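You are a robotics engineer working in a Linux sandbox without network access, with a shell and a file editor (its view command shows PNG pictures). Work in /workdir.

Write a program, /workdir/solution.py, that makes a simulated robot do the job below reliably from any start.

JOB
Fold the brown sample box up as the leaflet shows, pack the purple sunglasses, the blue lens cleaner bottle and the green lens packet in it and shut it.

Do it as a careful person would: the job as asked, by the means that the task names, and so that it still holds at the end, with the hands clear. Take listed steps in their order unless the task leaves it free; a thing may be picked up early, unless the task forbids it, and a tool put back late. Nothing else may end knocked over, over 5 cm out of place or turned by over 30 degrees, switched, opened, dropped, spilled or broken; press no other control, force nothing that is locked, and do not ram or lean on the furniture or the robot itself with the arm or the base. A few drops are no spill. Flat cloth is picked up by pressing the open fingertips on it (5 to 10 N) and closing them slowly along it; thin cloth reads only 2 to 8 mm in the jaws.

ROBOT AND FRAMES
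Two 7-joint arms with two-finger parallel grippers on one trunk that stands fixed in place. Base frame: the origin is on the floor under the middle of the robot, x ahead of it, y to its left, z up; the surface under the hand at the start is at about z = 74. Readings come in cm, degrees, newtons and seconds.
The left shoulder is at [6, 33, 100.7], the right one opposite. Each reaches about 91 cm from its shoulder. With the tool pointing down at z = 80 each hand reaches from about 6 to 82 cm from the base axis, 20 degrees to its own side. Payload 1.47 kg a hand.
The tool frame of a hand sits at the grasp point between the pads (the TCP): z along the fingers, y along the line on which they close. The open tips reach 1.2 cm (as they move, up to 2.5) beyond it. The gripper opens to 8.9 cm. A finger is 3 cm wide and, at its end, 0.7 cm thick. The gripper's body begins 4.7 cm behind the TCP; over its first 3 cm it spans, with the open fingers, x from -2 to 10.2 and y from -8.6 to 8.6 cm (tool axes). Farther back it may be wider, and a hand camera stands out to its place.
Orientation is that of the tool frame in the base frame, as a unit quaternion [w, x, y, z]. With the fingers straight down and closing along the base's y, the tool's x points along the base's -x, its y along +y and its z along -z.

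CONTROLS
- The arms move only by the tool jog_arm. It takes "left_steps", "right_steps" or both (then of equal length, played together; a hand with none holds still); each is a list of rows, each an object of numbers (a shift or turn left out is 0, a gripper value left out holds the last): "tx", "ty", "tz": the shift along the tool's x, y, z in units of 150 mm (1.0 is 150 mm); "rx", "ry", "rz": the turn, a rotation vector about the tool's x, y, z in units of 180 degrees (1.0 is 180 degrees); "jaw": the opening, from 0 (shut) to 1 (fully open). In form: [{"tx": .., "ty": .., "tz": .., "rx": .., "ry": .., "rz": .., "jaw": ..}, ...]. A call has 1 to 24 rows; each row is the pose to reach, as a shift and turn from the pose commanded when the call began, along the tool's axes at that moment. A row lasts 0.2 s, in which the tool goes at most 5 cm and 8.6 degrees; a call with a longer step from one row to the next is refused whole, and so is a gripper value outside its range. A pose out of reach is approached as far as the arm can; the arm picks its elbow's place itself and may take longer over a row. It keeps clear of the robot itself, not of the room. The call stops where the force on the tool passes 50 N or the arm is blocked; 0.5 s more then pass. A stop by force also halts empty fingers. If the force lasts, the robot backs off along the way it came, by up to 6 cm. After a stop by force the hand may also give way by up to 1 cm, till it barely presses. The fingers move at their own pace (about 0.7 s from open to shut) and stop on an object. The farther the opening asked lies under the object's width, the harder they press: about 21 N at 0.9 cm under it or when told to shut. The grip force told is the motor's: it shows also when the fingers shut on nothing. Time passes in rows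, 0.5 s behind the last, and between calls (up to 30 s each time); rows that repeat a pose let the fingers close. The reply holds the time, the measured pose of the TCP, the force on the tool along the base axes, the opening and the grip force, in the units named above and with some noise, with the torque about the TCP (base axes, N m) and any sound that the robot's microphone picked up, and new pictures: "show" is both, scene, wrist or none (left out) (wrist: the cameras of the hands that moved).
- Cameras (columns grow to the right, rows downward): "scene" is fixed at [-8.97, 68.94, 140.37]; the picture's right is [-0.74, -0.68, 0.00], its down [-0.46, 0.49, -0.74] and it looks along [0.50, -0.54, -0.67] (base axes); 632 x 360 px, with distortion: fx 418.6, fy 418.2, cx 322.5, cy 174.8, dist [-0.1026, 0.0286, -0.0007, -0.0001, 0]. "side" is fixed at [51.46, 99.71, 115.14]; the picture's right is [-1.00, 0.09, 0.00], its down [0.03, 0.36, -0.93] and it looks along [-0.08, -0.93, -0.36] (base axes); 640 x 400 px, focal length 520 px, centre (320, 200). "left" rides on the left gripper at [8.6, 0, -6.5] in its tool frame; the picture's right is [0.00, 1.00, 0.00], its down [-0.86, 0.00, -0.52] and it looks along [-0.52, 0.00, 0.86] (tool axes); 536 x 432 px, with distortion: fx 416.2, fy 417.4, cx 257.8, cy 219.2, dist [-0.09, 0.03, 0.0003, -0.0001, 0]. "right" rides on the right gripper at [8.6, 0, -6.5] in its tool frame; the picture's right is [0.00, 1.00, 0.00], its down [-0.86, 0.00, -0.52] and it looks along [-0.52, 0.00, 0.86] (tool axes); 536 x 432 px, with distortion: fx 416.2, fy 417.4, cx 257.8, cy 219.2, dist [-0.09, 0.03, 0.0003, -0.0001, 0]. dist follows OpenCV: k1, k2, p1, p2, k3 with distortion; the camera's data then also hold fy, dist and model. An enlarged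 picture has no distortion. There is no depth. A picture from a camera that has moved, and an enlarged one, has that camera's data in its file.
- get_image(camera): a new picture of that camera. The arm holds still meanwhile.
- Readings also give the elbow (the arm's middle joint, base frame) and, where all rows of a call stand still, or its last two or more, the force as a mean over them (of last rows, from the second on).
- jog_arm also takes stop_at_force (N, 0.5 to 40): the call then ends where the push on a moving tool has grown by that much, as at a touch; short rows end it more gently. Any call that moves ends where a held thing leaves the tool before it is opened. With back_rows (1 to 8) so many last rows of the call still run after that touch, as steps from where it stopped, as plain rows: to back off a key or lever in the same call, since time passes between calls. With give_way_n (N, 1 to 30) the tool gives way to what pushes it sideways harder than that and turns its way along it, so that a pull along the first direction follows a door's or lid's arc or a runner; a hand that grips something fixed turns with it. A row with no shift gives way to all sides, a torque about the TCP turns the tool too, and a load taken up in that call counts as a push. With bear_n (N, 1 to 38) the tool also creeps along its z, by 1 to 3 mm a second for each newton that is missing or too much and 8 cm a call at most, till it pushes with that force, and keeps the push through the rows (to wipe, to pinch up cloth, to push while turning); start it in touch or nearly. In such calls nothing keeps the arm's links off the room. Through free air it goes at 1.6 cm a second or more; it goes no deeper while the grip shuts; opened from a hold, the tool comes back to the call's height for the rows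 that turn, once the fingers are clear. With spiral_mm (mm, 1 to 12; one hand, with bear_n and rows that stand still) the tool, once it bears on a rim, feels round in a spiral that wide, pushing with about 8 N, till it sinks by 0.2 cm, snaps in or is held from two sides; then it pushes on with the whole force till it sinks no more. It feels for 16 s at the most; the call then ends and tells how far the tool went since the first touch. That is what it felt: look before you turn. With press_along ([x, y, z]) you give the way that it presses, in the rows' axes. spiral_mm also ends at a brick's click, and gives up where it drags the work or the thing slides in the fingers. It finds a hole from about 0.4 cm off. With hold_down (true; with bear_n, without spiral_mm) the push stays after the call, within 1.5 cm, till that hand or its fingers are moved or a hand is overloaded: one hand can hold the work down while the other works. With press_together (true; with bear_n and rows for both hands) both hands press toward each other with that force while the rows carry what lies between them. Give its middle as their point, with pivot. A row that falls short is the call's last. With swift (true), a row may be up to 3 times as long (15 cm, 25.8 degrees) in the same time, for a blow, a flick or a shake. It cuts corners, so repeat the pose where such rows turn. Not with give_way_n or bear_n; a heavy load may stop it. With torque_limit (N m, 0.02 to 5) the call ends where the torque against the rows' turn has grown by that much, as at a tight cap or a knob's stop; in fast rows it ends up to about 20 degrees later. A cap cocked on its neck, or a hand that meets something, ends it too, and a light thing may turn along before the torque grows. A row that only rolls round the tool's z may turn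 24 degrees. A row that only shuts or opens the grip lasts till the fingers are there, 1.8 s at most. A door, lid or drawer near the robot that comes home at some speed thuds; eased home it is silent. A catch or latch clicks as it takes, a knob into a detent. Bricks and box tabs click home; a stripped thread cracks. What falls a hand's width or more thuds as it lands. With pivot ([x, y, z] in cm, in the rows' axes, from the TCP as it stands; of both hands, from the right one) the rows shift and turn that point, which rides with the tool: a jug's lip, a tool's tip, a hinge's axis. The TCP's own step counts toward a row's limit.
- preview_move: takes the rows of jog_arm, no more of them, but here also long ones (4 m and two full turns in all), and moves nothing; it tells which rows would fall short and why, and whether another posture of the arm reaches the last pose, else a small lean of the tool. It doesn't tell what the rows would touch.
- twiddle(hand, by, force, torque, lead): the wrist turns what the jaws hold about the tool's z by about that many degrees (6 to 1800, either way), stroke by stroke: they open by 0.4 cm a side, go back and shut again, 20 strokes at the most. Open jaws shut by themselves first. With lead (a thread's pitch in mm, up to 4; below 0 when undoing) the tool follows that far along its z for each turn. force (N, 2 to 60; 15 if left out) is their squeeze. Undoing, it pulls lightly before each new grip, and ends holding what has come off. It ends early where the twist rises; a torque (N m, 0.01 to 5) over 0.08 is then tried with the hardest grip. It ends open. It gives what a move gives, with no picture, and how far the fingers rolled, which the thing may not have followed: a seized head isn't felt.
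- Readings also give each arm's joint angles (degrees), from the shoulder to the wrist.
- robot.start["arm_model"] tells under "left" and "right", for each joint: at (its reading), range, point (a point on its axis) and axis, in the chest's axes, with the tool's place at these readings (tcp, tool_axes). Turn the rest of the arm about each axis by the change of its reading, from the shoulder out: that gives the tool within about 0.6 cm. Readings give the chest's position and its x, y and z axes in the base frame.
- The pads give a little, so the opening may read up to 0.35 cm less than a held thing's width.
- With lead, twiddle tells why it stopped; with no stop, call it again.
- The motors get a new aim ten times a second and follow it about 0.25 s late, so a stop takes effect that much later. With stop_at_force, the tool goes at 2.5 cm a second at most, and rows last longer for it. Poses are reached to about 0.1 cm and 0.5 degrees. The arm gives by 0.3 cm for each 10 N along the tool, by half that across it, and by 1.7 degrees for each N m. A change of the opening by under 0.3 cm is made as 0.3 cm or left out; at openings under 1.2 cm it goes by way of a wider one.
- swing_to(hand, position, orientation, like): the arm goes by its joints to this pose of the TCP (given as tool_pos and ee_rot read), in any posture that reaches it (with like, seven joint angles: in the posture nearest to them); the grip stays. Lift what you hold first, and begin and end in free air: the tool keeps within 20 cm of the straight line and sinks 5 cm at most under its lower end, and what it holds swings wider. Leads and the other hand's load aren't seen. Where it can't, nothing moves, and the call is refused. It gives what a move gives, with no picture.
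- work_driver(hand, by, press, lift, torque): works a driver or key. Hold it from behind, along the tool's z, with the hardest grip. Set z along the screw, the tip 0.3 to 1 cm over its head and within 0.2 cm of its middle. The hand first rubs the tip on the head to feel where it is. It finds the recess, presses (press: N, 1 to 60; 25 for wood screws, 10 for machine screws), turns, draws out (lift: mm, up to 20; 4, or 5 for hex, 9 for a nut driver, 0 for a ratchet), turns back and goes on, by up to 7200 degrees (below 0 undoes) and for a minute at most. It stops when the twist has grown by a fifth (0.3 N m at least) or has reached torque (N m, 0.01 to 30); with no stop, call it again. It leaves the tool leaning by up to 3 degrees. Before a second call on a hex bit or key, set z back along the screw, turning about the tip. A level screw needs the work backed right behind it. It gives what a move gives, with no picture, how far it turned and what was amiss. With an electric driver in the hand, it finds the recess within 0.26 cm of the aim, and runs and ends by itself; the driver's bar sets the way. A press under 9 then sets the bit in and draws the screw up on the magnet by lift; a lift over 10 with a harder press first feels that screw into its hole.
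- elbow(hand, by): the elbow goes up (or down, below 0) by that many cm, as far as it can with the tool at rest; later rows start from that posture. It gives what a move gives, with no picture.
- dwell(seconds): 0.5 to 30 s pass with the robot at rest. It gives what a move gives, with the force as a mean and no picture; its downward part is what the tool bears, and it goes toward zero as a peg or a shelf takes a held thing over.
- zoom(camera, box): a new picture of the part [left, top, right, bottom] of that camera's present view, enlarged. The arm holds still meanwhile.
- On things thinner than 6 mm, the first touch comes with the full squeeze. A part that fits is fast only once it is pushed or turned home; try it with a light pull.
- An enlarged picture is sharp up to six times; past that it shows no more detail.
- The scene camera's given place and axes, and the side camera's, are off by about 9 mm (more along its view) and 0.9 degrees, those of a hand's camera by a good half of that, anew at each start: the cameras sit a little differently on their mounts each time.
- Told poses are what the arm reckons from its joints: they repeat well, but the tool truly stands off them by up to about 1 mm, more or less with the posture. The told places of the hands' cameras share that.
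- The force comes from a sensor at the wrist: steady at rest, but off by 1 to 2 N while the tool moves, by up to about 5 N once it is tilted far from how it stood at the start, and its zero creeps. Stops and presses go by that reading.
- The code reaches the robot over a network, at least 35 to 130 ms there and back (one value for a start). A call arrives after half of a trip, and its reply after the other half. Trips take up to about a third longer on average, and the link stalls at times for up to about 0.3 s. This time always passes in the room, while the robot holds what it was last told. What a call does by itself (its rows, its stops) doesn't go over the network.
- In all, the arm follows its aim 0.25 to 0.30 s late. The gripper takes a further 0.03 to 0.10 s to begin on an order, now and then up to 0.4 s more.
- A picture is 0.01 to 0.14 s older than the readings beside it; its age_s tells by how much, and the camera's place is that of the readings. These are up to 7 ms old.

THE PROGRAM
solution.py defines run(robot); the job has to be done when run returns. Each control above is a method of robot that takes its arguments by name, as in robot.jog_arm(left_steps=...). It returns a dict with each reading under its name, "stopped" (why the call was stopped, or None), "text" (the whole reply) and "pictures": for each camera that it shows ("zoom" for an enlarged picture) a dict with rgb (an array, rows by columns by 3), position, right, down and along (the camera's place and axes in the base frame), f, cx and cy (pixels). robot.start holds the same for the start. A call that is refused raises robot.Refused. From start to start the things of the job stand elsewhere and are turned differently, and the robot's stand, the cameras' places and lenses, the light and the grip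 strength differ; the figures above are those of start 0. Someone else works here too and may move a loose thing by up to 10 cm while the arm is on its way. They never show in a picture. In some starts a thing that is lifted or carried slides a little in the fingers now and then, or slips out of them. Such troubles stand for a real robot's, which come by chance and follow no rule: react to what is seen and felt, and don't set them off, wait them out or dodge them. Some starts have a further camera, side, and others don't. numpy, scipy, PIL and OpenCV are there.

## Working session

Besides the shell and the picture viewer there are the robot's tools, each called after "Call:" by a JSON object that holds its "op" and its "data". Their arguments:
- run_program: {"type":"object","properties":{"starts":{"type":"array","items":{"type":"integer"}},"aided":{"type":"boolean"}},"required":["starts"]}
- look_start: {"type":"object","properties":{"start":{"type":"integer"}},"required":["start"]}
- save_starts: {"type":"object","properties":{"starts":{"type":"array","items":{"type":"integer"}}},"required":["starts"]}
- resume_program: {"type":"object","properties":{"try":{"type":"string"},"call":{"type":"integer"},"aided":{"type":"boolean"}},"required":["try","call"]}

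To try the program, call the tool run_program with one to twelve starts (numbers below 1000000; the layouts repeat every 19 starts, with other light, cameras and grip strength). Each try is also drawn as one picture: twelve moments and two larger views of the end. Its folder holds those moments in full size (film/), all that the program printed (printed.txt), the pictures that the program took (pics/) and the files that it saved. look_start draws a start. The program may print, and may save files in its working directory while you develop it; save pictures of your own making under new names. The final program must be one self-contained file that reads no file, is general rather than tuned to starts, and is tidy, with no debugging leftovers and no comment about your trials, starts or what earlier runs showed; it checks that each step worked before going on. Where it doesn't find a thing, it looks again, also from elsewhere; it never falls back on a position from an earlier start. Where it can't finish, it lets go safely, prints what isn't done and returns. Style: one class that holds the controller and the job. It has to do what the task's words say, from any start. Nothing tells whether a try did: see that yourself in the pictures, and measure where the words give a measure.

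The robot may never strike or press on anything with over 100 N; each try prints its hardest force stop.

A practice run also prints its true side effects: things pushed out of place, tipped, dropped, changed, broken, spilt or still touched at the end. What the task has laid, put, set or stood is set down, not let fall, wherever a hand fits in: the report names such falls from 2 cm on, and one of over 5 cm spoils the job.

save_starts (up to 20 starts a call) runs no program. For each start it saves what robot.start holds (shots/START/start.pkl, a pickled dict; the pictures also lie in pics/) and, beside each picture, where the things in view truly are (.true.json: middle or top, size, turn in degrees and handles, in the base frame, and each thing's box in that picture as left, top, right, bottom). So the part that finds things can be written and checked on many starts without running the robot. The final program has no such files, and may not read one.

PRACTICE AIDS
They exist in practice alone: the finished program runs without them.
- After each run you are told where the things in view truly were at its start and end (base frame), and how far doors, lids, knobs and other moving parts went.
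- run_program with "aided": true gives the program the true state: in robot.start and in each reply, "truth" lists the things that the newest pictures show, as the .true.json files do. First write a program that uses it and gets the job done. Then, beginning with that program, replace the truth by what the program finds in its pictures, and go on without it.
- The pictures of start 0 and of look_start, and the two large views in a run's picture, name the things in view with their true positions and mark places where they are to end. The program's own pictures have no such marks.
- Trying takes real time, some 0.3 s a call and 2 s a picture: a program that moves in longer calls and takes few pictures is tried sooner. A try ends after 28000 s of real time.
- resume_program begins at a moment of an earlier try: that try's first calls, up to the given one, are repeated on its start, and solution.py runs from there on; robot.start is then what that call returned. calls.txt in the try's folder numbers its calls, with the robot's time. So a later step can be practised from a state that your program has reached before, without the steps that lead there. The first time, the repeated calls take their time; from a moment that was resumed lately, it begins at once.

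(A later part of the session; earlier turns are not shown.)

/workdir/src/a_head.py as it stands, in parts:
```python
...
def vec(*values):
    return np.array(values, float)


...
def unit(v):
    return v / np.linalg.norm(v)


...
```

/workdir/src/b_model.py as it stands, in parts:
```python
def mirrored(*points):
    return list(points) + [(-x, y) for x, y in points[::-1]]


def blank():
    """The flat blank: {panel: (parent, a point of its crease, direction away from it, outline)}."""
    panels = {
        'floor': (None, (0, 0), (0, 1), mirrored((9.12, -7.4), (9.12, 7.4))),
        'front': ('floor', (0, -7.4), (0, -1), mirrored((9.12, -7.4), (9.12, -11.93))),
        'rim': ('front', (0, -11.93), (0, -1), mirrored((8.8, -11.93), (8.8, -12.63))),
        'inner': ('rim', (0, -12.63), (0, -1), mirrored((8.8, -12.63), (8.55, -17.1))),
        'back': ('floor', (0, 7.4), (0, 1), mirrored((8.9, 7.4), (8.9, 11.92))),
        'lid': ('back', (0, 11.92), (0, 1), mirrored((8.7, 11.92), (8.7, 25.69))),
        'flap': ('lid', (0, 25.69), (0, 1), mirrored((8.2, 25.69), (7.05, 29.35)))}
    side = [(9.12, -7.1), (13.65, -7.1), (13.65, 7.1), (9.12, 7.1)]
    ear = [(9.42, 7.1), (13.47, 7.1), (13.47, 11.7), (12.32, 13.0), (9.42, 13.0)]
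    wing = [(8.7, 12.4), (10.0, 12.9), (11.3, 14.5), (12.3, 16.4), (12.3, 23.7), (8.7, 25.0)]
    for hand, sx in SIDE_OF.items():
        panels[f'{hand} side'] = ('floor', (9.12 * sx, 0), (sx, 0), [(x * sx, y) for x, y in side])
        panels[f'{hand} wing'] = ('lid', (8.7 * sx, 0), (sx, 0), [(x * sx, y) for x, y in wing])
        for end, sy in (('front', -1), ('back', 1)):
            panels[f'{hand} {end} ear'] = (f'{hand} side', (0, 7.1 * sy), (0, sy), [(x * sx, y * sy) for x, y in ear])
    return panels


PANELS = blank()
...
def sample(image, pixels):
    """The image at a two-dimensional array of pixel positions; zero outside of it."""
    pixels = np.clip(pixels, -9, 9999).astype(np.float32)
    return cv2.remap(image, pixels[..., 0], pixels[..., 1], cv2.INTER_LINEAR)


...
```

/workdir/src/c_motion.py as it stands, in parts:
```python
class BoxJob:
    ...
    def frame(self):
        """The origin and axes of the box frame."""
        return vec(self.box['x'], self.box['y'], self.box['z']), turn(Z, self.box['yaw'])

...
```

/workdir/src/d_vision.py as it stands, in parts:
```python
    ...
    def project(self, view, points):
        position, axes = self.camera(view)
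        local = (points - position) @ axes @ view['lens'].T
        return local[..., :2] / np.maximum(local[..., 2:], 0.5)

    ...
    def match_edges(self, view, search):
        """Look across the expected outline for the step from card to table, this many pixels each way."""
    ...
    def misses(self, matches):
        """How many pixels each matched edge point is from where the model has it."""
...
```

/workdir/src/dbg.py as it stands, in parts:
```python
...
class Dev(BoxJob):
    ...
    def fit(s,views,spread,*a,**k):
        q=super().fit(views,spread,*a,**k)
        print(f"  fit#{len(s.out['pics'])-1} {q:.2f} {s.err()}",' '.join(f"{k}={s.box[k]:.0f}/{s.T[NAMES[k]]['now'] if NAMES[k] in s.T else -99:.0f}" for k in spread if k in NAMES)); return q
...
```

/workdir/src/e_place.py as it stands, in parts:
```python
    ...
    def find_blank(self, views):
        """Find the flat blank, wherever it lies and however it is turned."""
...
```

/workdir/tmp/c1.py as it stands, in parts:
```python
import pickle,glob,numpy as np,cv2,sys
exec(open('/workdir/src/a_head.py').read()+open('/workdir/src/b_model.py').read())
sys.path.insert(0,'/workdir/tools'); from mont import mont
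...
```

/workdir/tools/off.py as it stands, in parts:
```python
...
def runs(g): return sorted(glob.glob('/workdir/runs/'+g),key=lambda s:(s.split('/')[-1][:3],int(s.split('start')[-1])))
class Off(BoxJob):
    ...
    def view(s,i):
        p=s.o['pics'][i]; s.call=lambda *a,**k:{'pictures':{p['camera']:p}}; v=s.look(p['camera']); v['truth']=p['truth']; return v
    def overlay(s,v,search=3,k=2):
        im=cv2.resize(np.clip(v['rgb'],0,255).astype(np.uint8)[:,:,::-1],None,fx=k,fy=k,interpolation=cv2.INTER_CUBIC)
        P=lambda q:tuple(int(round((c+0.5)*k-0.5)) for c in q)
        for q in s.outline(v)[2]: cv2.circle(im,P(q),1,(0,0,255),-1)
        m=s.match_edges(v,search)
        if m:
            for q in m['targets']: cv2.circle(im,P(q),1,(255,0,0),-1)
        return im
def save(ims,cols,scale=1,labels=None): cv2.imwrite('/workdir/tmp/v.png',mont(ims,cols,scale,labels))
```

Call:
{"op": "run_program", "data": {"starts": [0,8,10,18], "aided": true}}

```text
start 0: the program ran to its end; ended at 106 s after 68 calls; force stops 0; side effects: none; picture: runs/039_start0/film.png
truly, at the start (base frame, cm): brown sample box middle [40.6, 20.2, 74.1], turned 11.0 degrees; purple sunglasses middle [34.0, -14.5, 76.3], turned 34.0 degrees; brown sample box inside top [40.5, 20.3, 74.3], turned 11.0 degrees; blue lens cleaner bottle middle [34.9, -24.1, 75.6], turned 38.0 degrees; green lens packet middle [42.0, -19.4, 75.4], turned 29.0 degrees; purple sunglasses inner arm middle [33.2, -13.9, 75.2], turned to -0.0 degrees (shut 0.0, open 86.0); purple sunglasses outer arm middle [33.7, -13.6, 74.8], turned to 0.6 degrees (shut 0.0, open 86.0); goods tray middle [36.7, -18.7, 74.5], turned 34.0 degrees; brown sample box back wall middle [38.7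, 29.7, 74.1], turned to -0.0 degrees (shut 90.0, open 0.0); brown sample box front wall middle [42.4, 10.7, 74.1], turned to -0.0 degrees (shut 90.0, open 0.0); brown sample box right side middle [51.8, 22.4, 74.1], turned to 0.0 degrees (shut 90.0, open 0.0); brown sample box left side middle [29.4, 18.0, 74.1], turned to 0.0 degrees (shut 90.0, open 0.0); brown sample box wall top middle [42.9, 8.1, 74.1], turned to -0.0 degrees (shut 90.0, open 0.0); brown sample box right back ear middle [49.9, 31.8, 74.1], turned to 0.0 degrees (shut 90.0, open 0.0); brown sample box right front ear middle [53.7, 12.6, 74.1], turned to -0.0 degrees (shut 90.0, open 0.0); brown sample box inner wall middle [43.4, 5.6, 74.1], turned to 0.0 degrees (shut 90.0, open 0.0)
truly, at the end (base frame, cm): brown sample box middle [40.6, 20.2, 74.1], turned 11.0 degrees; purple sunglasses middle [34.0, -14.5, 76.3], turned 34.0 degrees; brown sample box inside top [40.5, 20.3, 74.3], turned 11.0 degrees; blue lens cleaner bottle middle [34.9, -24.1, 75.6], turned 38.0 degrees; green lens packet middle [42.0, -19.4, 75.4], turned 29.0 degrees; brown sample box front wall middle [42.4, 10.7, 74.1], turned to -0.0 degrees (shut 90.0, open 0.0); brown sample box wall top middle [42.9, 8.1, 74.1], turned to -0.0 degrees (shut 90.0, open 0.0); brown sample box back wall middle [38.7, 29.7, 74.1], turned to -0.0 degrees (shut 90.0, open 0.0); brown sample box inner wall middle [43.4, 5.6, 74.1], turned to 0.0 degrees (shut 90.0, open 0.0); brown sample box right front ear middle [53.7, 12.6, 74.1], turned to -0.0 degrees (shut 90.0, open 0.0); brown sample box left back ear middle [27.5, 27.4, 74.1], turned to 0.0 degrees (shut 90.0, open 0.0); brown sample box lid middle [37.0, 38.6, 74.1], turned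 to 0.0 degrees (shut 90.0, open 0.0); brown sample box left lid wing middle [26.7, 36.9, 74.1], turned to 0.0 degrees (shut 90.0, open 0.0); brown sample box right side middle [51.8, 22.4, 74.1], turned to 0.0 degrees (shut 90.0, open 0.0); brown sample box left side middle [29.4, 18.0, 74.1], turned to 0.0 degrees (shut 90.0, open 0.0); brown sample box right back ear middle [49.9, 31.8, 74.1], turned to 0.0 degrees (shut 90.0, open 0.0)
truly, parts that move: purple sunglasses inner arm turns from 0 (shut) to 86 (open) degrees: -0 at the start, -0 to -0 on the way, -0 at the end; purple sunglasses outer arm turns from 0 (shut) to 86 (open) degrees: 0.6 at the start, 0.6 to 0.6 on the way, 0.6 at the end; brown sample box back wall turns from 90 (shut) to 0 (open) degrees: -0 at the start, -0 to -0 on the way, -0 at the end; brown sample box front wall turns from 90 (shut) to 0 (open) degrees: -0 at the start, -0 to -0 on the way, -0 at the end; brown sample box right side turns from 90 (shut) to 0 (open) degrees: 0 at the start, 0 to 0 on the way, 0 at the end; brown sample box left side turns from 90 (shut) to 0 (open) degrees: 0 at the start, 0 to 0 on the way, 0 at the end; brown sample box wall top turns from 90 (shut) to 0 (open) degrees: -0 at the start, -0 to -0 on the way, -0 at the end; brown sample box right back ear turns from 90 (shut) to 0 (open) degrees: 0 at the start, 0 to 0 on the way, 0 at the end
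  fit#1 0.97 box(41.0,20.1,10.8) err(0.39,-0.07,-0.2) 
4 t11 miss [  7.34   5.13 100.78] [ 33.65  15.   -90.  ] L[0 0 0] R[0 0 0] box(41.0,20.1,10.8) err(0.39,-0.07,-0.2)
  fit#3 0.34 box(41.0,20.8,8.6) err(0.45,0.61,-2.4) 
  fit#5 0.97 box(41.0,20.1,10.8) err(0.39,-0.08,-0.2) 
14 t26 miss [  7.34   5.12 100.78] [ 33.65  15.   -90.  ] L[0 0 0] R[0 0 0] box(41.0,20.1,10.8) err(0.39,-0.08,-0.2)
  fit#7 0.28 box(41.1,20.2,8.5) err(0.52,0.02,-2.5) 
  fit#9 0.98 box(41.0,20.1,10.8) err(0.40,-0.08,-0.2) 
24 t40 miss [  7.35   5.12 100.81] [ 33.65  15.   -90.  ] L[0 0 0] R[0 0 0] box(41.0,20.1,10.8) err(0.40,-0.08,-0.2)
  fit#11 0.22 box(41.2,19.7,8.5) err(0.59,-0.53,-2.5) 
  fit#13 0.97 box(41.0,20.1,10.8) err(0.40,-0.09,-0.2) 
34 t56 miss [  7.35   5.11 100.8 ] [ 33.65  15.   -90.  ] L[0 0 0] R[0 0 0] box(41.0,20.1,10.8) err(0.40,-0.09,-0.2)
  fit#15 0.31 box(41.1,20.8,8.5) err(0.48,0.64,-2.5) 
  fit#17 0.97 box(41.0,20.1,10.8) err(0.41,-0.11,-0.2) 
44 t70 miss [  7.36   5.09 100.79] [ 33.65  15.   -90.  ] L[0 0 0] R[0 0 0] box(41.0,20.1,10.8) err(0.41,-0.11,-0.2)
  fit#19 0.25 box(41.1,20.3,8.2) err(0.54,0.14,-2.8) 
  fit#21 0.98 box(41.0,20.1,10.8) err(0.40,-0.09,-0.2) 
54 t85 miss [  7.35   5.11 100.8 ] [ 33.65  15.   -90.  ] L[0 0 0] R[0 0 0] box(41.0,20.1,10.8) err(0.40,-0.09,-0.2)
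  fit#23 0.30 box(41.1,20.8,8.5) err(0.48,0.62,-2.5) 
  fit#25 0.97 box(41.0,20.1,10.8) err(0.39,-0.09,-0.2) 
64 t99 miss [  7.34   5.11 100.78] [ 33.65  15.   -90.  ] L[0 0 0] R[0 0 0] box(41.0,20.1,10.8) err(0.39,-0.09,-0.2)
  fit#27 0.19 box(41.2,19.9,8.6) err(0.55,-0.30,-2.4) 
Traceback (most recent call last):
  File "solution.py", line 625, in run
    try: main(d)
         ~~~~^^^
  File "solution.py", line 629, in main
    d.lay_out(); print(d.mount,d.table_edge); d.checkpoint('laid')
    ~~~~~~~~~^^
  File "solution.py", line 580, in lay_out
    raise RuntimeError('the flat box could not be laid out for folding')
RuntimeError: the flat box could not be laid out for folding

start 8: the program ran to its end; ended at 142 s after 76 calls; force stops 0; side effects: none; picture: runs/039_start8/film.png
truly, at the start (base frame, cm): brown sample box middle [45.9, 25.2, 74.1], turned -138.0 degrees; purple sunglasses middle [40.4, -11.2, 76.3], turned 80.0 degrees; brown sample box inside top [46.0, 25.1, 74.3], turned -138.0 degrees; blue lens cleaner bottle middle [47.8, -17.3, 75.6], turned 83.0 degrees; green lens packet middle [49.4, -8.9, 75.4], turned 74.0 degrees; purple sunglasses inner arm middle [39.3, -11.3, 75.2], turned to -0.0 degrees (shut 0.0, open 86.0); purple sunglasses outer arm middle [39.5, -10.7, 74.8], turned to 0.6 degrees (shut 0.0, open 86.0); goods tray middle [45.2, -12.2, 74.5], turned 79.0 degrees; brown sample box right side middle [37.4, 17.6, 74.1], turned to 0.0 degrees (shut 90.0, open 0.0); brown sample box right back ear middle [43.9, 10.4, 74.1], turned to 0.0 degrees (shut 90.0, open 0.0); brown sample box back wall middle [52.4, 18.0, 74.1], turned to -0.0 degrees (shut 90.0, open 0.0); brown sample box right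 front ear middle [30.8, 24.9, 74.1], turned to -0.0 degrees (shut 90.0, open 0.0); brown sample box front wall middle [39.4, 32.4, 74.1], turned to -0.0 degrees (shut 90.0, open 0.0); brown sample box wall top middle [37.7, 34.3, 74.1], turned to -0.0 degrees (shut 90.0, open 0.0); brown sample box right lid wing middle [51.0, 4.1, 74.1], turned to 0.0 degrees (shut 90.0, open 0.0); brown sample box lid middle [58.5, 11.2, 74.1], turned to 0.0 degrees (shut 90.0, open 0.0)
truly, at the end (base frame, cm): brown sample box middle [38.5, 17.2, 74.2], turned -92.0 degrees; purple sunglasses middle [40.4, -11.2, 76.3], turned 80.0 degrees; brown sample box inside top [38.6, 17.2, 74.3], turned -92.0 degrees; blue lens cleaner bottle middle [47.8, -17.3, 75.6], turned 83.0 degrees; green lens packet middle [49.4, -8.9, 75.4], turned 74.0 degrees; brown sample box left side middle [38.9, 28.6, 74.1], turned to -0.0 degrees (shut 90.0, open 0.0); brown sample box right side middle [38.0, 5.8, 74.1], turned to -0.0 degrees (shut 90.0, open 0.0); brown sample box left back ear middle [48.5, 28.2, 74.2], turned to 0.0 degrees (shut 90.0, open 0.0); brown sample box right back ear middle [47.6, 5.4, 74.2], turned to 0.0 degrees (shut 90.0, open 0.0); brown sample box left front ear middle [29.0, 29.0, 74.2], turned to 0.0 degrees (shut 90.0, open 0.0); brown sample box right front ear middle [28.1, 6.2, 74.2], turned to 0.0 degrees (shut 90.0, open 0.0); purple sunglasses inner arm middle [39.3, -11.3, 75.2], turned to -0.0 degrees (shut 0.0, open 86.0); purple sunglasses outer arm middle [39.5, -10.7, 74.8], turned to 0.6 degrees (shut 0.0, open 86.0); brown sample box back wall middle [48.1, 16.8, 74.1], turned to -0.0 degrees (shut 90.0, open 0.0); brown sample box left lid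 wing middle [58.0, 26.8, 74.2], turned to 0.0 degrees (shut 90.0, open 0.0); brown sample box right lid wing middle [57.1, 6.0, 74.2], turned to 0.0 degrees (shut 90.0, open 0.0)
truly, parts that move: purple sunglasses inner arm turns from 0 (shut) to 86 (open) degrees: -0 at the start, -0 to -0 on the way, -0 at the end; purple sunglasses outer arm turns from 0 (shut) to 86 (open) degrees: 0.6 at the start, 0.6 to 0.6 on the way, 0.6 at the end; brown sample box right side turns from 90 (shut) to 0 (open) degrees: 0 at the start, 0 to 0 on the way, -0 at the end; brown sample box right back ear turns from 90 (shut) to 0 (open) degrees: 0 at the start, 0 to 0 on the way, 0 at the end; brown sample box back wall turns from 90 (shut) to 0 (open) degrees: -0 at the start, -0 to -0 on the way, -0 at the end; brown sample box right front ear turns from 90 (shut) to 0 (open) degrees: -0 at the start, -0 to -0 on the way, 0 at the end; brown sample box front wall turns from 90 (shut) to 0 (open) degrees: -0 at the start, -0 to -0 on the way, 0 at the end; brown sample box wall top turns from 90 (shut) to 0 (open) degrees: -0 at the start, -0 to -0 on the way, 0 at the end
  fit#1 0.98 box(46.2,25.2,-138.0) err(0.33,-0.03,0.0) 
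4 t10 miss [  7.58   8.17 -47.98] [ 38.65  17.   -90.  ] L[0 0 0] R[0 0 0] box(46.2,25.2,-138.0) err(0.33,-0.03,0.0)
  fit#3 0.90 box(46.1,25.2,-137.9) err(0.18,0.01,0.1) 
9 t21 felt [-0.07 -0.08] L[-1  0  0] R[0 0 1] box(46.1,25.2,-137.9) err(0.08,0.01,0.1)
11 t30 dragged L[-4  0  7] R[-1 -2  7] box(46.1,25.2,-137.9) err(5.78,6.41,-34.9)
  fit#5 0.97 box(40.4,18.7,-103.1) err(0.25,-0.04,-0.1) 
18 t38 miss [  2.3    2.16 -13.13] [ 38.15  16.5  -90.  ] L[0 0 0] R[0 0 0] box(40.4,18.7,-103.1) err(0.25,-0.04,-0.1)
  fit#7 1.00 box(40.5,18.8,-103.4) err(0.28,0.13,-0.4) 
23 t48 felt [-0.05 -0.05] L[0 0 0] R[0 0 1] box(40.5,18.8,-103.4) err(0.18,0.03,-0.4)
25 t55 dragged L[-2  3  7] R[-2 -2  9] box(40.5,18.8,-103.4) err(1.68,1.63,-9.4)
  fit#9 0.97 box(38.9,17.1,-93.8) err(0.22,-0.07,0.2) 
32 t65 miss [ 0.77  0.13 -3.76] [ 38.15  17.   -90.  ] L[0 0 0] R[0 0 0] box(38.9,17.1,-93.8) err(0.22,-0.07,0.2)
  fit#11 0.84 box(38.8,17.5,-93.9) err(0.05,0.28,0.1) 
37 t75 felt [-0.06 -0.06] L[0 0 1] R[0 0 1] box(38.8,17.5,-93.9) err(-0.05,0.28,0.1)
39 t82 dragged L[-1  3  6] R[-1 -1  7] box(38.8,17.5,-93.9) err(0.15,0.28,-0.9)
  fit#13 0.97 box(38.7,17.0,-92.9) err(0.15,-0.05,0.1) 
46 t90 miss [ 0.6   0.55 -2.88] [ 38.15  16.5  -90.  ] L[0 0 0] R[0 0 0] box(38.7,17.0,-92.9) err(0.15,-0.05,0.1)
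  fit#15 0.00 box(38.7,17.0,-92.9) err(0.15,-0.05,0.1) 
  fit#17 0.97 box(38.8,17.1,-92.8) err(0.17,0.00,0.2) 
56 t106 miss [ 0.62  0.1  -2.84] [ 38.15  17.   -90.  ] L[0 0 0] R[0 0 1] box(38.8,17.1,-92.8) err(0.17,0.00,0.2)
  fit#19 1.00 box(38.8,17.3,-93.1) err(0.18,0.24,-0.1) 
61 t117 felt [-0.06 -0.06] L[0 0 1] R[0 0 1] box(38.8,17.3,-93.1) err(0.18,0.14,-0.1)
63 t123 dragged L[-1  3  7] R[ 2 -1  8] box(38.8,17.3,-93.1) err(0.28,0.14,-1.1)
  fit#21 0.97 box(38.6,17.2,-92.2) err(0.12,-0.04,-0.2) 
70 t135 miss [ 0.47  0.66 -2.21] [ 38.15  16.5  -90.  ] L[0 0 0] R[1 0 0] box(38.6,17.2,-92.2) err(0.12,-0.04,-0.2)
  fit#25 0.95 box(38.7,17.3,-92.3) err(0.16,0.07,-0.3) 
{'left': array([-0.19, -0.09,  0.03,  0.32,  0.18, -0.16]), 'right': array([-0.03,  0.07,  0.45,  0.42,  0.62,  0.45])} 24.75
CHECKPOINT laid 76

start 10: the program ran to its end; ended at 72 s after 38 calls; force stops 0; side effects: none; picture: runs/039_start10/film.png
truly, at the start (base frame, cm): brown sample box middle [48.6, 23.7, 74.1], turned -117.0 degrees; purple sunglasses middle [49.3, -4.8, 76.3], turned 43.0 degrees; brown sample box inside top [48.8, 23.7, 74.3], turned -117.0 degrees; blue lens cleaner bottle middle [51.6, -14.1, 75.6], turned 46.0 degrees; green lens packet middle [57.9, -8.4, 75.4], turned 37.0 degrees; purple sunglasses inner arm middle [48.4, -4.2, 75.2], turned to -0.0 degrees (shut 0.0, open 86.0); purple sunglasses outer arm middle [48.9, -3.8, 74.8], turned to 0.6 degrees (shut 0.0, open 86.0); goods tray middle [52.6, -8.5, 74.5], turned 42.0 degrees; brown sample box right side middle [43.5, 13.6, 74.1], turned to 0.0 degrees (shut 90.0, open 0.0); brown sample box right front ear middle [34.6, 18.1, 74.1], turned to -0.0 degrees (shut 90.0, open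 0.0); brown sample box front wall middle [40.0, 28.1, 74.1], turned to -0.0 degrees (shut 90.0, open 0.0); brown sample box wall top middle [37.7, 29.3, 74.1], turned to -0.0 degrees (shut 90.0, open 0.0); brown sample box inner wall middle [35.4, 30.4, 74.1], turned to 0.0 degrees (shut 90.0, open 0.0); brown sample box right back ear middle [52.0, 9.2, 74.1], turned to 0.0 degrees (shut 90.0, open 0.0); brown sample box back wall middle [57.3, 19.3, 74.1], turned to -0.0 degrees (shut 90.0, open 0.0); brown sample box left side middle [53.8, 33.9, 74.1], turned to 0.0 degrees (shut 90.0, open 0.0)
truly, at the end (base frame, cm): brown sample box middle [38.7, 22.8, 74.2], turned -93.0 degrees; purple sunglasses middle [49.3, -4.8, 76.3], turned 43.0 degrees; brown sample box inside top [38.9, 22.8, 74.3], turned -93.0 degrees; blue lens cleaner bottle middle [51.6, -14.1, 75.6], turned 46.0 degrees; green lens packet middle [57.9, -8.4, 75.4], turned 37.0 degrees; brown sample box left side middle [39.2, 34.2, 74.2], turned to 0.0 degrees (shut 90.0, open 0.0); brown sample box right side middle [38.1, 11.4, 74.1], turned to -0.0 degrees (shut 90.0, open 0.0); brown sample box right back ear middle [47.7, 11.0, 74.2], turned to 0.1 degrees (shut 90.0, open 0.0); brown sample box left back ear middle [48.8, 33.7, 74.2], turned to 0.1 degrees (shut 90.0, open 0.0); brown sample box left front ear middle [29.3, 34.7, 74.2], turned to 0.0 degrees (shut 90.0, open 0.0); brown sample box right front ear middle [28.2, 11.9, 74.2], turned to 0.0 degrees (shut 90.0, open 0.0); purple sunglasses inner arm middle [48.4, -4.2, 75.2], turned to -0.0 degrees (shut 0.0, open 86.0); brown sample box back wall middle [48.3, 22.4, 74.2], turned to -0.0 degrees (shut 90.0, open 0.0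); purple sunglasses outer arm middle [48.9, -3.8, 74.8], turned to 0.6 degrees (shut 0.0, open 86.0); brown sample box right lid wing middle [57.3, 11.5, 74.2], turned to 0.0 degrees (shut 90.0, open 0.0); brown sample box left lid wing middle [58.3, 32.3, 74.2], turned to 0.0 degrees (shut 90.0, open 0.0)
truly, parts that move: purple sunglasses inner arm turns from 0 (shut) to 86 (open) degrees: -0 at the start, -0 to -0 on the way, -0 at the end; purple sunglasses outer arm turns from 0 (shut) to 86 (open) degrees: 0.6 at the start, 0.6 to 0.6 on the way, 0.6 at the end; brown sample box right side turns from 90 (shut) to 0 (open) degrees: 0 at the start, 0 to 0 on the way, -0 at the end; brown sample box right front ear turns from 90 (shut) to 0 (open) degrees: -0 at the start, -0 to -0 on the way, 0 at the end; brown sample box front wall turns from 90 (shut) to 0 (open) degrees: -0 at the start, -0 to -0 on the way, 0 at the end; brown sample box wall top turns from 90 (shut) to 0 (open) degrees: -0 at the start, -0 to -0 on the way, -0 at the end; brown sample box inner wall turns from 90 (shut) to 0 (open) degrees: 0 at the start, 0 to 0 on the way, -0 at the end; brown sample box right back ear turns from 90 (shut) to 0 (open) degrees: 0 at the start, 0 to 0.1 on the way, 0.1 at the end
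  fit#1 0.98 box(49.3,24.2,-116.6) err(0.68,0.48,0.4) 
4 t11 miss [ 10.63   1.18 -26.58] [ 38.65  23.   -90.  ] L[0 0 0] R[0 0 0] box(49.3,24.2,-116.6) err(0.68,0.48,0.4)
  fit#3 0.97 box(49.9,23.8,-117.3) err(1.27,0.12,-0.3) 
9 t22 felt [-0.08 -0.03] L[0 0 0] R[-1  0  1] box(49.9,23.8,-117.3) err(1.17,0.02,-0.3)
11 t29 dragged L[-2  3  6] R[0 1 5] box(49.9,23.8,-117.3) err(9.87,0.82,-19.3)
  fit#5 0.97 box(40.5,23.4,-96.8) err(0.59,0.36,0.2) 
18 t38 miss [ 1.84  0.36 -6.82] [ 38.65  23.   -90.  ] L[0 0 0] R[0 0 0] box(40.5,23.4,-96.8) err(0.59,0.36,0.2)
  fit#7 0.74 box(41.0,23.3,-95.7) err(1.14,0.25,1.3) 
23 t49 felt [-0.06 -0.03] L[0 0 0] R[0 0 0] box(41.0,23.3,-95.7) err(1.14,0.15,1.3)
25 t55 dragged L[-2  3  7] R[-1  0  5] box(41.0,23.3,-95.7) err(2.24,0.35,-2.7)
  fit#9 0.97 box(39.2,23.2,-92.4) err(0.46,0.36,0.6) 
32 t64 miss [ 0.51  0.16 -2.4 ] [ 38.65  23.   -90.  ] L[0 0 0] R[0 0 0] box(39.2,23.2,-92.4) err(0.46,0.36,0.6)
  fit#13 0.94 box(38.6,23.1,-92.5) err(-0.13,0.31,0.5) 
{'left': array([-0.4 , -0.02,  0.14,  0.51, -0.41,  0.14]), 'right': array([ 0.69,  0.24, -0.57,  0.01,  0.3 , -0.07])} 24.25
CHECKPOINT laid 38

start 18: the program ran to its end; ended at 99 s after 68 calls; force stops 0; side effects: none; picture: runs/039_start18/film.png
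truly, at the start (base frame, cm): brown sample box middle [51.7, 7.3, 74.1], turned -17.0 degrees; purple sunglasses middle [50.9, -22.2, 76.3], turned -53.0 degrees; brown sample box inside top [51.7, 7.5, 74.3], turned -17.0 degrees; blue lens cleaner bottle middle [41.4, -23.5, 75.6], turned -50.0 degrees; green lens packet middle [46.4, -30.4, 75.4], turned -59.0 degrees; brown sample box left side middle [40.8, 10.8, 74.1], turned to 0.0 degrees (shut 90.0, open 0.0); brown sample box back wall middle [54.6, 16.6, 74.1], turned to -0.0 degrees (shut 90.0, open 0.0); brown sample box left back ear middle [43.7, 19.9, 74.1], turned to 0.0 degrees (shut 90.0, open 0.0); brown sample box front wall middle [48.8, -1.9, 74.1], turned to -0.0 degrees (shut 90.0, open 0.0); brown sample box left front ear middle [37.8, 1.3, 74.1], turned to -0.0 degrees (shut 90.0, open 0.0); brown sample box lid middle [57.3, 25.3, 74.1], turned to 0.0 degrees (shut 90.0, open 0.0); brown sample box left lid wing middle [47.5, 28.7, 74.1], turned to 0.0 degrees (shut 90.0, open 0.0); brown sample box right side middle [62.6, 3.9, 74.1], turned to 0.0 degrees (shut 90.0, open 0.0); brown sample box wall top middle [48.0, -4.4, 74.1], turned to -0.0 degrees (shut 90.0, open 0.0); brown sample box right back ear middle [65.4, 13.1, 74.1], turned to 0.0 degrees (shut 90.0, open 0.0); goods tray middle [46.9, -25.1, 74.5], turned -54.0 degrees
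truly, at the end (base frame, cm): brown sample box middle [51.7, 7.3, 74.1], turned -17.0 degrees; purple sunglasses middle [50.9, -22.2, 76.3], turned -53.0 degrees; brown sample box inside top [51.7, 7.5, 74.3], turned -17.0 degrees; blue lens cleaner bottle middle [41.4, -23.5, 75.6], turned -50.0 degrees; green lens packet middle [46.4, -30.4, 75.4], turned -59.0 degrees; brown sample box left back ear middle [43.7, 19.9, 74.1], turned to 0.0 degrees (shut 90.0, open 0.0); brown sample box right front ear middle [59.6, -5.5, 74.1], turned to -0.0 degrees (shut 90.0, open 0.0); brown sample box front wall middle [48.8, -1.9, 74.1], turned to -0.0 degrees (shut 90.0, open 0.0); brown sample box left side middle [40.8, 10.8, 74.1], turned to 0.0 degrees (shut 90.0, open 0.0); brown sample box back wall middle [54.6, 16.6, 74.1], turned to -0.0 degrees (shut 90.0, open 0.0); brown sample box wall top middle [48.0, -4.4, 74.1], turned to -0.0 degrees (shut 90.0, open 0.0); brown sample box right side middle [62.6, 3.9, 74.1], turned to 0.0 degrees (shut 90.0, open 0.0); brown sample box inner wall middle [47.2, -6.8, 74.1], turned to 0.0 degrees (shut 90.0, open 0.0); brown sample box left lid wing middle [47.5, 28.7, 74.1], turned to 0.0 degrees (shut 90.0, open 0.0); brown sample box lid middle [57.3, 25.3, 74.1], turned to 0.0 degrees (shut 90.0, open 0.0); brown sample box left front ear middle [37.8, 1.3, 74.1], turned to -0.0 degrees (shut 90.0, open 0.0)
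truly, parts that move: brown sample box left side turns from 90 (shut) to 0 (open) degrees: 0 at the start, 0 to 0 on the way, 0 at the end; brown sample box back wall turns from 90 (shut) to 0 (open) degrees: -0 at the start, -0 to -0 on the way, -0 at the end; brown sample box left back ear turns from 90 (shut) to 0 (open) degrees: 0 at the start, 0 to 0 on the way, 0 at the end; brown sample box front wall turns from 90 (shut) to 0 (open) degrees: -0 at the start, -0 to -0 on the way, -0 at the end; brown sample box left front ear turns from 90 (shut) to 0 (open) degrees: -0 at the start, -0 to -0 on the way, -0 at the end; brown sample box lid turns from 90 (shut) to 0 (open) degrees: 0 at the start, 0 to 0 on the way, 0 at the end; brown sample box left lid wing turns from 90 (shut) to 0 (open) degrees: 0 at the start, 0 to 0 on the way, 0 at the end; brown sample box right side turns from 90 (shut) to 0 (open) degrees: 0 at the start, 0 to 0 on the way, 0 at the end
  fit#1 0.97 box(51.4,7.4,-17.5) err(-0.32,0.09,-0.5) 
4 t7 miss [13.23 -7.61 72.46] [ 38.15  15.   -90.  ] L[0 0 0] R[0 0 0] box(51.4,7.4,-17.5) err(-0.32,0.09,-0.5)
  fit#3 0.33 box(51.5,7.6,-17.9) err(-0.16,0.28,-0.9) 
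  fit#5 0.97 box(51.4,7.4,-17.5) err(-0.30,0.06,-0.5) 
14 t20 miss [13.25 -7.64 72.47] [ 38.15  15.   -90.  ] L[0 0 0] R[0 0 0] box(51.4,7.4,-17.5) err(-0.30,0.06,-0.5)
  fit#7 0.34 box(51.5,7.5,-18.4) err(-0.17,0.23,-1.4) 
  fit#9 0.97 box(51.4,7.4,-17.5) err(-0.31,0.08,-0.5) 
24 t37 miss [13.24 -7.62 72.47] [ 38.15  15.   -90.  ] L[0 0 0] R[0 0 0] box(51.4,7.4,-17.5) err(-0.31,0.08,-0.5)
  fit#11 0.40 box(51.5,7.6,-17.9) err(-0.18,0.34,-0.9) 
  fit#13 0.98 box(51.4,7.4,-17.5) err(-0.33,0.07,-0.5) 
34 t52 miss [13.22 -7.63 72.49] [ 38.15  15.   -90.  ] L[0 0 0] R[0 0 0] box(51.4,7.4,-17.5) err(-0.33,0.07,-0.5)
  fit#15 0.46 box(51.5,7.7,-18.0) err(-0.23,0.37,-1.0) 
  fit#17 0.97 box(51.4,7.4,-17.5) err(-0.29,0.06,-0.5) 
44 t64 miss [13.26 -7.64 72.49] [ 38.15  15.   -90.  ] L[0 0 0] R[0 0 0] box(51.4,7.4,-17.5) err(-0.29,0.06,-0.5)
  fit#19 0.35 box(51.5,7.7,-17.8) err(-0.16,0.38,-0.8) 
  fit#21 0.98 box(51.4,7.4,-17.5) err(-0.31,0.07,-0.5) 
54 t79 miss [13.24 -7.63 72.47] [ 38.15  15.   -90.  ] L[0 0 0] R[0 0 0] box(51.4,7.4,-17.5) err(-0.31,0.07,-0.5)
  fit#23 0.33 box(51.5,7.5,-18.1) err(-0.21,0.25,-1.1) 
  fit#25 0.97 box(51.4,7.4,-17.5) err(-0.31,0.06,-0.5) 
64 t92 miss [13.24 -7.64 72.47] [ 38.15  15.   -90.  ] L[0 0 0] R[0 0 0] box(51.4,7.4,-17.5) err(-0.31,0.06,-0.5)
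  fit#27 0.44 box(51.5,7.6,-17.8) err(-0.20,0.34,-0.8) 
Traceback (most recent call last):
  File "solution.py", line 625, in run
    try: main(d)
         ~~~~^^^
  File "solution.py", line 629, in main
    d.lay_out(); print(d.mount,d.table_edge); d.checkpoint('laid')
    ~~~~~~~~~^^
  File "solution.py", line 580, in lay_out
    raise RuntimeError('the flat box could not be laid out for folding')
RuntimeError: the flat box could not be laid out for folding
```

```bash
cd /workdir && cat > tmp/c4.py <<'E'
exec(open('/workdir/tools/off.py').read())
ims=[]
for r in runs('039_start8')+runs('039_start10'):
    d=Off(r); n=len(d.o['pics']); d.view(0); d.view(1); vs=[d.view(i) for i in range(n-6,n)]; d.find_blank(vs[:2])
    q=d.fit(vs,dict(x=1,y=1,yaw=2),(20,10,5,3),calibrate=True); b=vs[-1]['truth']['brown sample box']
    print(q,vec(d.box['x']-b['centre'][0],d.box['y']-b['centre'][1],d.box['yaw']-b['yaw']),d.mount)
    for v in vs:
        e=d.misses([d.match_edges(v,3)]); print('  ',v['hand'],len(e),e.mean().round(2),e.std().round(2),np.median(abs(e)).round(2))
    if d.n==8:
        ims=[d.overlay(v,k=1) for v in vs]
        xs=np.arange(-15,15,0.04); ys=np.arange(30.5,-18.5,-0.04); o,A=d.frame()
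        P=np.stack([*np.meshgrid(xs,ys),np.full((len(ys),len(xs)),0.3)],-1)@A.T+o
        out=[]
        for v in vs[4:]:
            im=np.clip(sample(v['rgb'],d.project(v,P)),0,255).astype(np.uint8)[:,:,::-1].copy()
            for nme,pn in PANELS.items(): cv2.polylines(im,[np.round(np.array([((x+15)/0.04,(30.5-y)/0.04) for x,y in pn[3]])).astype(np.int32)],True,(0,0,255),1)
            out.append(im)
        cv2.imwrite('/workdir/tmp/a.png',np.hstack(out))
save(ims,3)
E
python3 tmp/c4.py
```

```text
0.9463894967177243 [ 0.15  0.07 -0.29] {'left': array([-0.19, -0.09,  0.03,  0.32,  0.18, -0.16]), 'right': array([-0.03,  0.07,  0.45,  0.42,  0.62,  0.45])}
   left 197 0.24 0.75 0.18
   right 197 0.37 0.71 0.24
   left 109 0.3 0.71 0.25
   right 92 0.14 0.69 0.2
   left 155 -0.07 0.75 0.26
   right 136 0.05 0.87 0.25
0.9419795221843004 [-0.13  0.31  0.47] {'left': array([-0.4 , -0.02,  0.14,  0.51, -0.41,  0.15]), 'right': array([ 0.69,  0.23, -0.57,  0.01,  0.3 , -0.07])}
   left 199 0.27 0.75 0.21
   right 199 0.25 0.64 0.17
   left 109 0.34 1.3 0.36
   right 98 0.04 0.55 0.15
   left 146 0.13 0.92 0.18
   right 116 0.48 1.37 0.36
```

View /workdir/tmp/v.png

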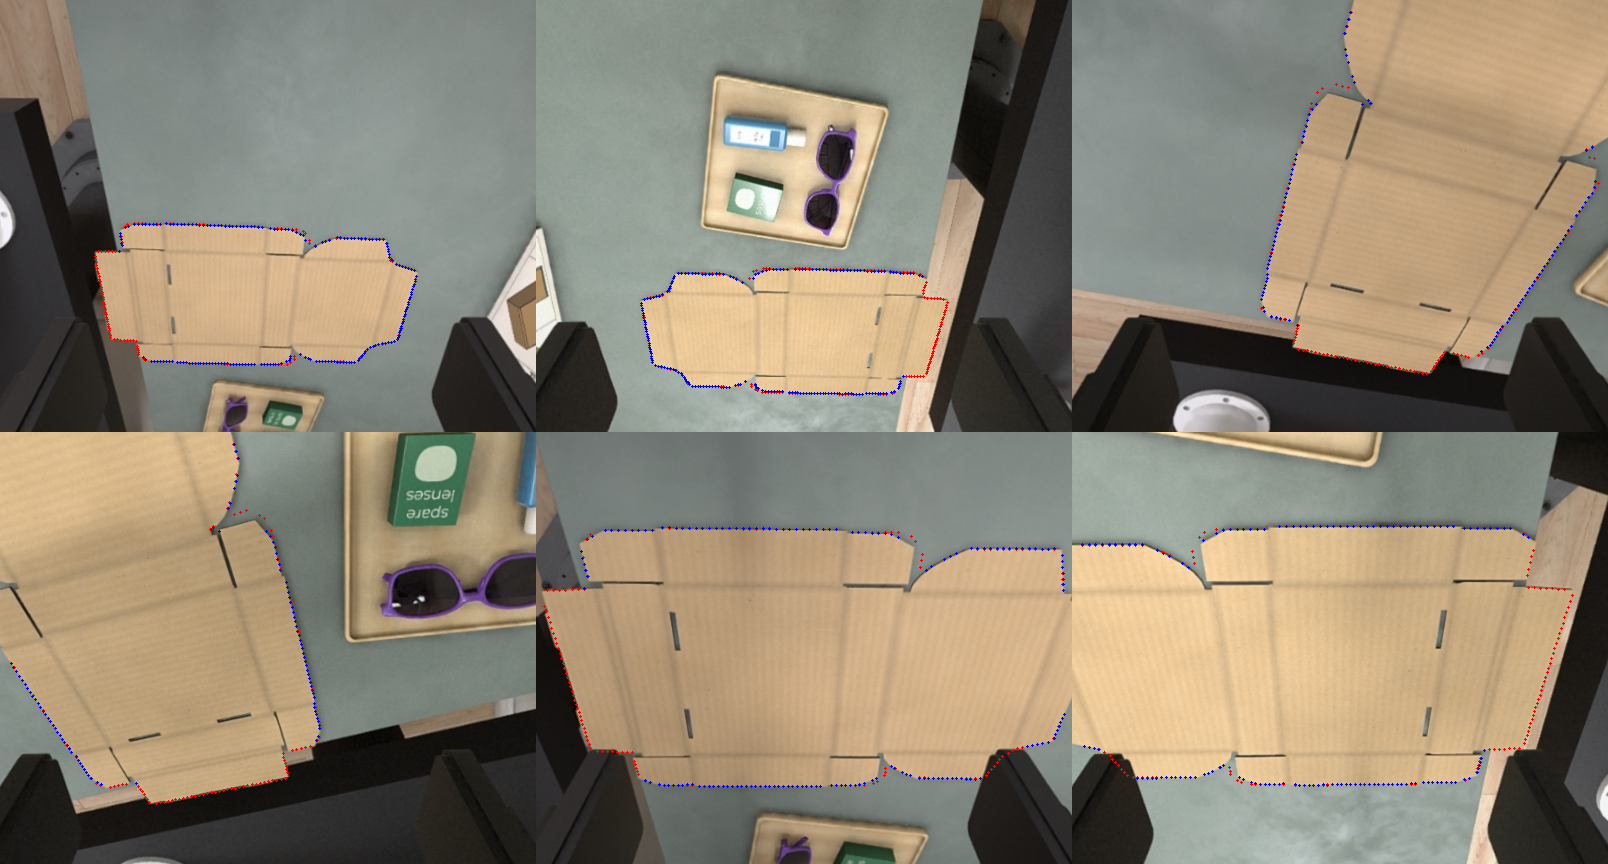

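View /workdir/tmp/a.png

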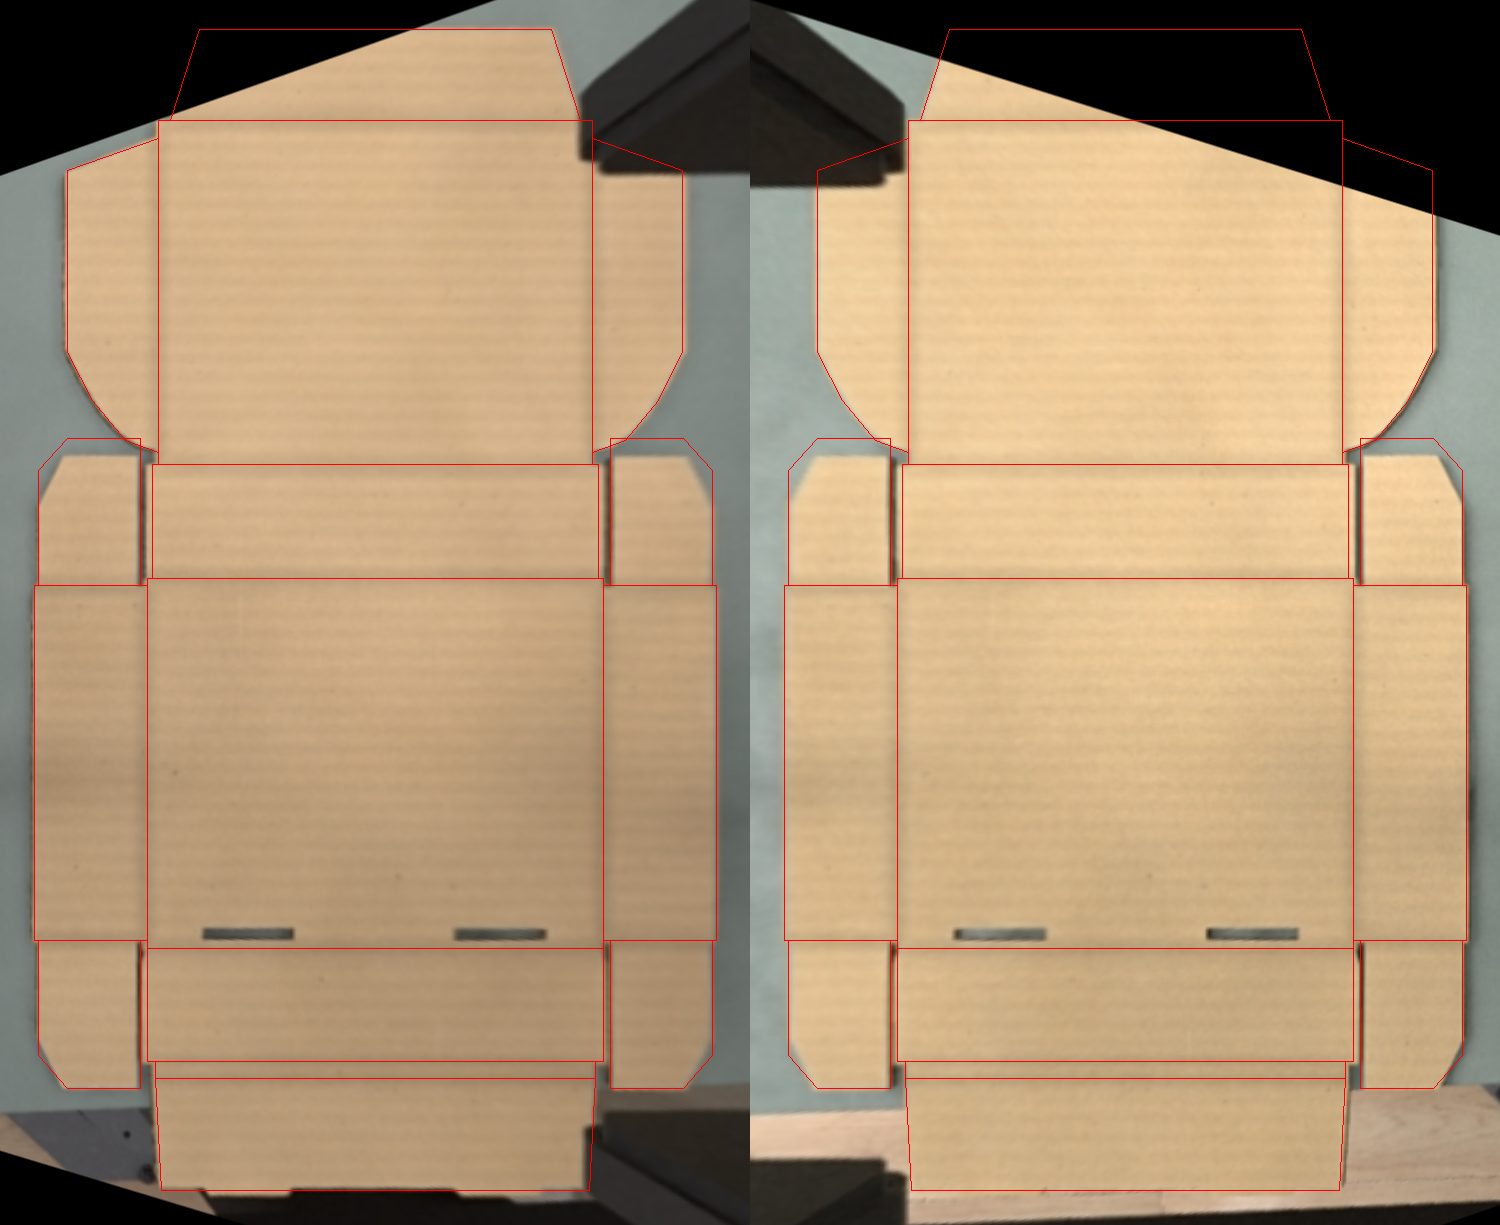

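```bash
cd /workdir && python3 - <<'E'
s=open('src/b_model.py').read()
s=s.replace("mirrored((9.12, -7.4), (9.12, -11.93))","mirrored((9.2, -7.4), (9.2, -11.93))")
s=s.replace("mirrored((8.9, 7.4), (8.9, 11.92))","mirrored((9.2, 7.4), (9.2, 11.92))")
s=s.replace("""    ear = [(9.42, 7.1), (13.47, 7.1), (13.47, 11.7), (12.32, 13.0), (9.42, 13.0)]\n""","")
s=s.replace("""        for end, sy in (('front', -1), ('back', 1)):
""","""        for end, sy, length in (('front', -1, 13.0), ('back', 1, 12.3)):
            ear = [(9.42, 7.1), (13.47, 7.1), (13.47, length - 1.9), (12.45, length), (9.42, length)]
""")
open('src/b_model.py','w').write(s)
E
cat > tmp/c5.py <<'E'
exec(open('/workdir/tools/off.py').read())
from collections import defaultdict
S=defaultdict(list)
for r in runs('039_start8')+runs('039_start10')+runs('038*'):
    d=Off(r); n=len(d.o['pics']); d.view(0); d.view(1); vs=[d.view(i) for i in (range(n-6,n) if n>5 else (0,1))]; d.find_blank(vs[:2])
    q=d.fit(vs,dict(x=1,y=1,yaw=2),(20,10,5,3),calibrate=True); b=vs[-1]['truth']['brown sample box']
    if n>5: print(q,vec(d.box['x']-b['centre'][0],d.box['y']-b['centre'][1],d.box['yaw']-b['yaw']),d.mount)
    for v in vs:
        m=d.match_edges(v,3); e=d.misses([m]); o,A=d.frame()
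        for nm,p,nr,ee in zip(m['names'],m['points'],m['normals'],e):
            ol=PANELS[nm][3]; ds=[abs(np.cross(unit(vec(*b,0)-vec(*a,0)),vec(p[0]-a[0],p[1]-a[1],0))[2]) for a,b in zip(ol,ol[1:]+ol[:1])]; k=int(np.argmin(ds))
            t=unit(vec(*ol[(k+1)%len(ol)],0)-vec(*ol[k],0)); nn=np.cross(t,Z); g=abs((d.project(v,o+A@(p+0.1*nn))-d.project(v,o+A@p))@nr)/0.1
            S[(nm.replace('left ','').replace('right ',''),k,'top' if p[2]>0 else 'bot')].append(-ee/g)
for k in sorted(S):
    if len(S[k])>15: print(k,len(S[k]),np.median(S[k]).round(3),np.std(S[k]).round(2))
E
python3 tmp/c5.py
```

```text
0.9989395546129375 [ 0.13  0.08 -0.27] {'left': array([-0.2 , -0.1 ,  0.03,  0.32,  0.18, -0.19]), 'right': array([-0.05,  0.08,  0.47,  0.41,  0.65,  0.42])}
1.0 [-0.02  0.17  0.23] {'left': array([-0.35,  0.06,  0.28,  0.45, -0.35,  0.35]), 'right': array([ 0.95,  0.09, -0.62,  0.01,  0.08,  0.16])}
('back ear', 1, 'bot') 174 -0.027 0.03
('back ear', 1, 'top') 242 -0.03 0.03
('back ear', 2, 'bot') 90 -0.053 0.03
('back ear', 2, 'top') 113 -0.054 0.03
('back ear', 3, 'bot') 81 -0.033 0.04
('back ear', 3, 'top') 143 -0.018 0.04
('flap', 0, 'bot') 69 -0.022 0.04
('flap', 0, 'top') 98 -0.011 0.02
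('flap', 1, 'bot') 141 0.003 0.01
('flap', 1, 'top') 385 0.003 0.02
('flap', 2, 'bot') 63 -0.005 0.05
('flap', 2, 'top') 74 -0.015 0.04
('front ear', 1, 'bot') 199 -0.016 0.03
('front ear', 1, 'top') 293 -0.022 0.03
('front ear', 2, 'bot') 87 -0.016 0.03
('front ear', 2, 'top') 122 -0.023 0.04
('front ear', 3, 'bot') 90 -0.0 0.03
('front ear', 3, 'top') 198 0.014 0.05
('inner', 0, 'bot') 62 0.017 0.03
('inner', 0, 'top') 113 0.035 0.03
('inner', 1, 'bot') 264 -0.083 0.13
('inner', 1, 'top') 451 -0.071 0.13
('inner', 2, 'bot') 68 0.031 0.03
('inner', 2, 'top') 119 0.04 0.04
('lid', 0, 'top') 18 0.015 0.08
('lid', 2, 'top') 16 0.029 0.15
('side', 1, 'bot') 771 -0.011 0.03
('side', 1, 'top') 1159 -0.014 0.02
('wing', 1, 'bot') 60 -0.056 0.03
('wing', 1, 'top') 107 -0.012 0.04
('wing', 2, 'bot') 101 -0.04 0.04
('wing', 2, 'top') 96 -0.012 0.03
('wing', 3, 'bot') 338 0.062 0.03
('wing', 3, 'top') 451 0.06 0.03
('wing', 4, 'bot') 105 -0.002 0.05
('wing', 4, 'top') 212 -0.01 0.06
```

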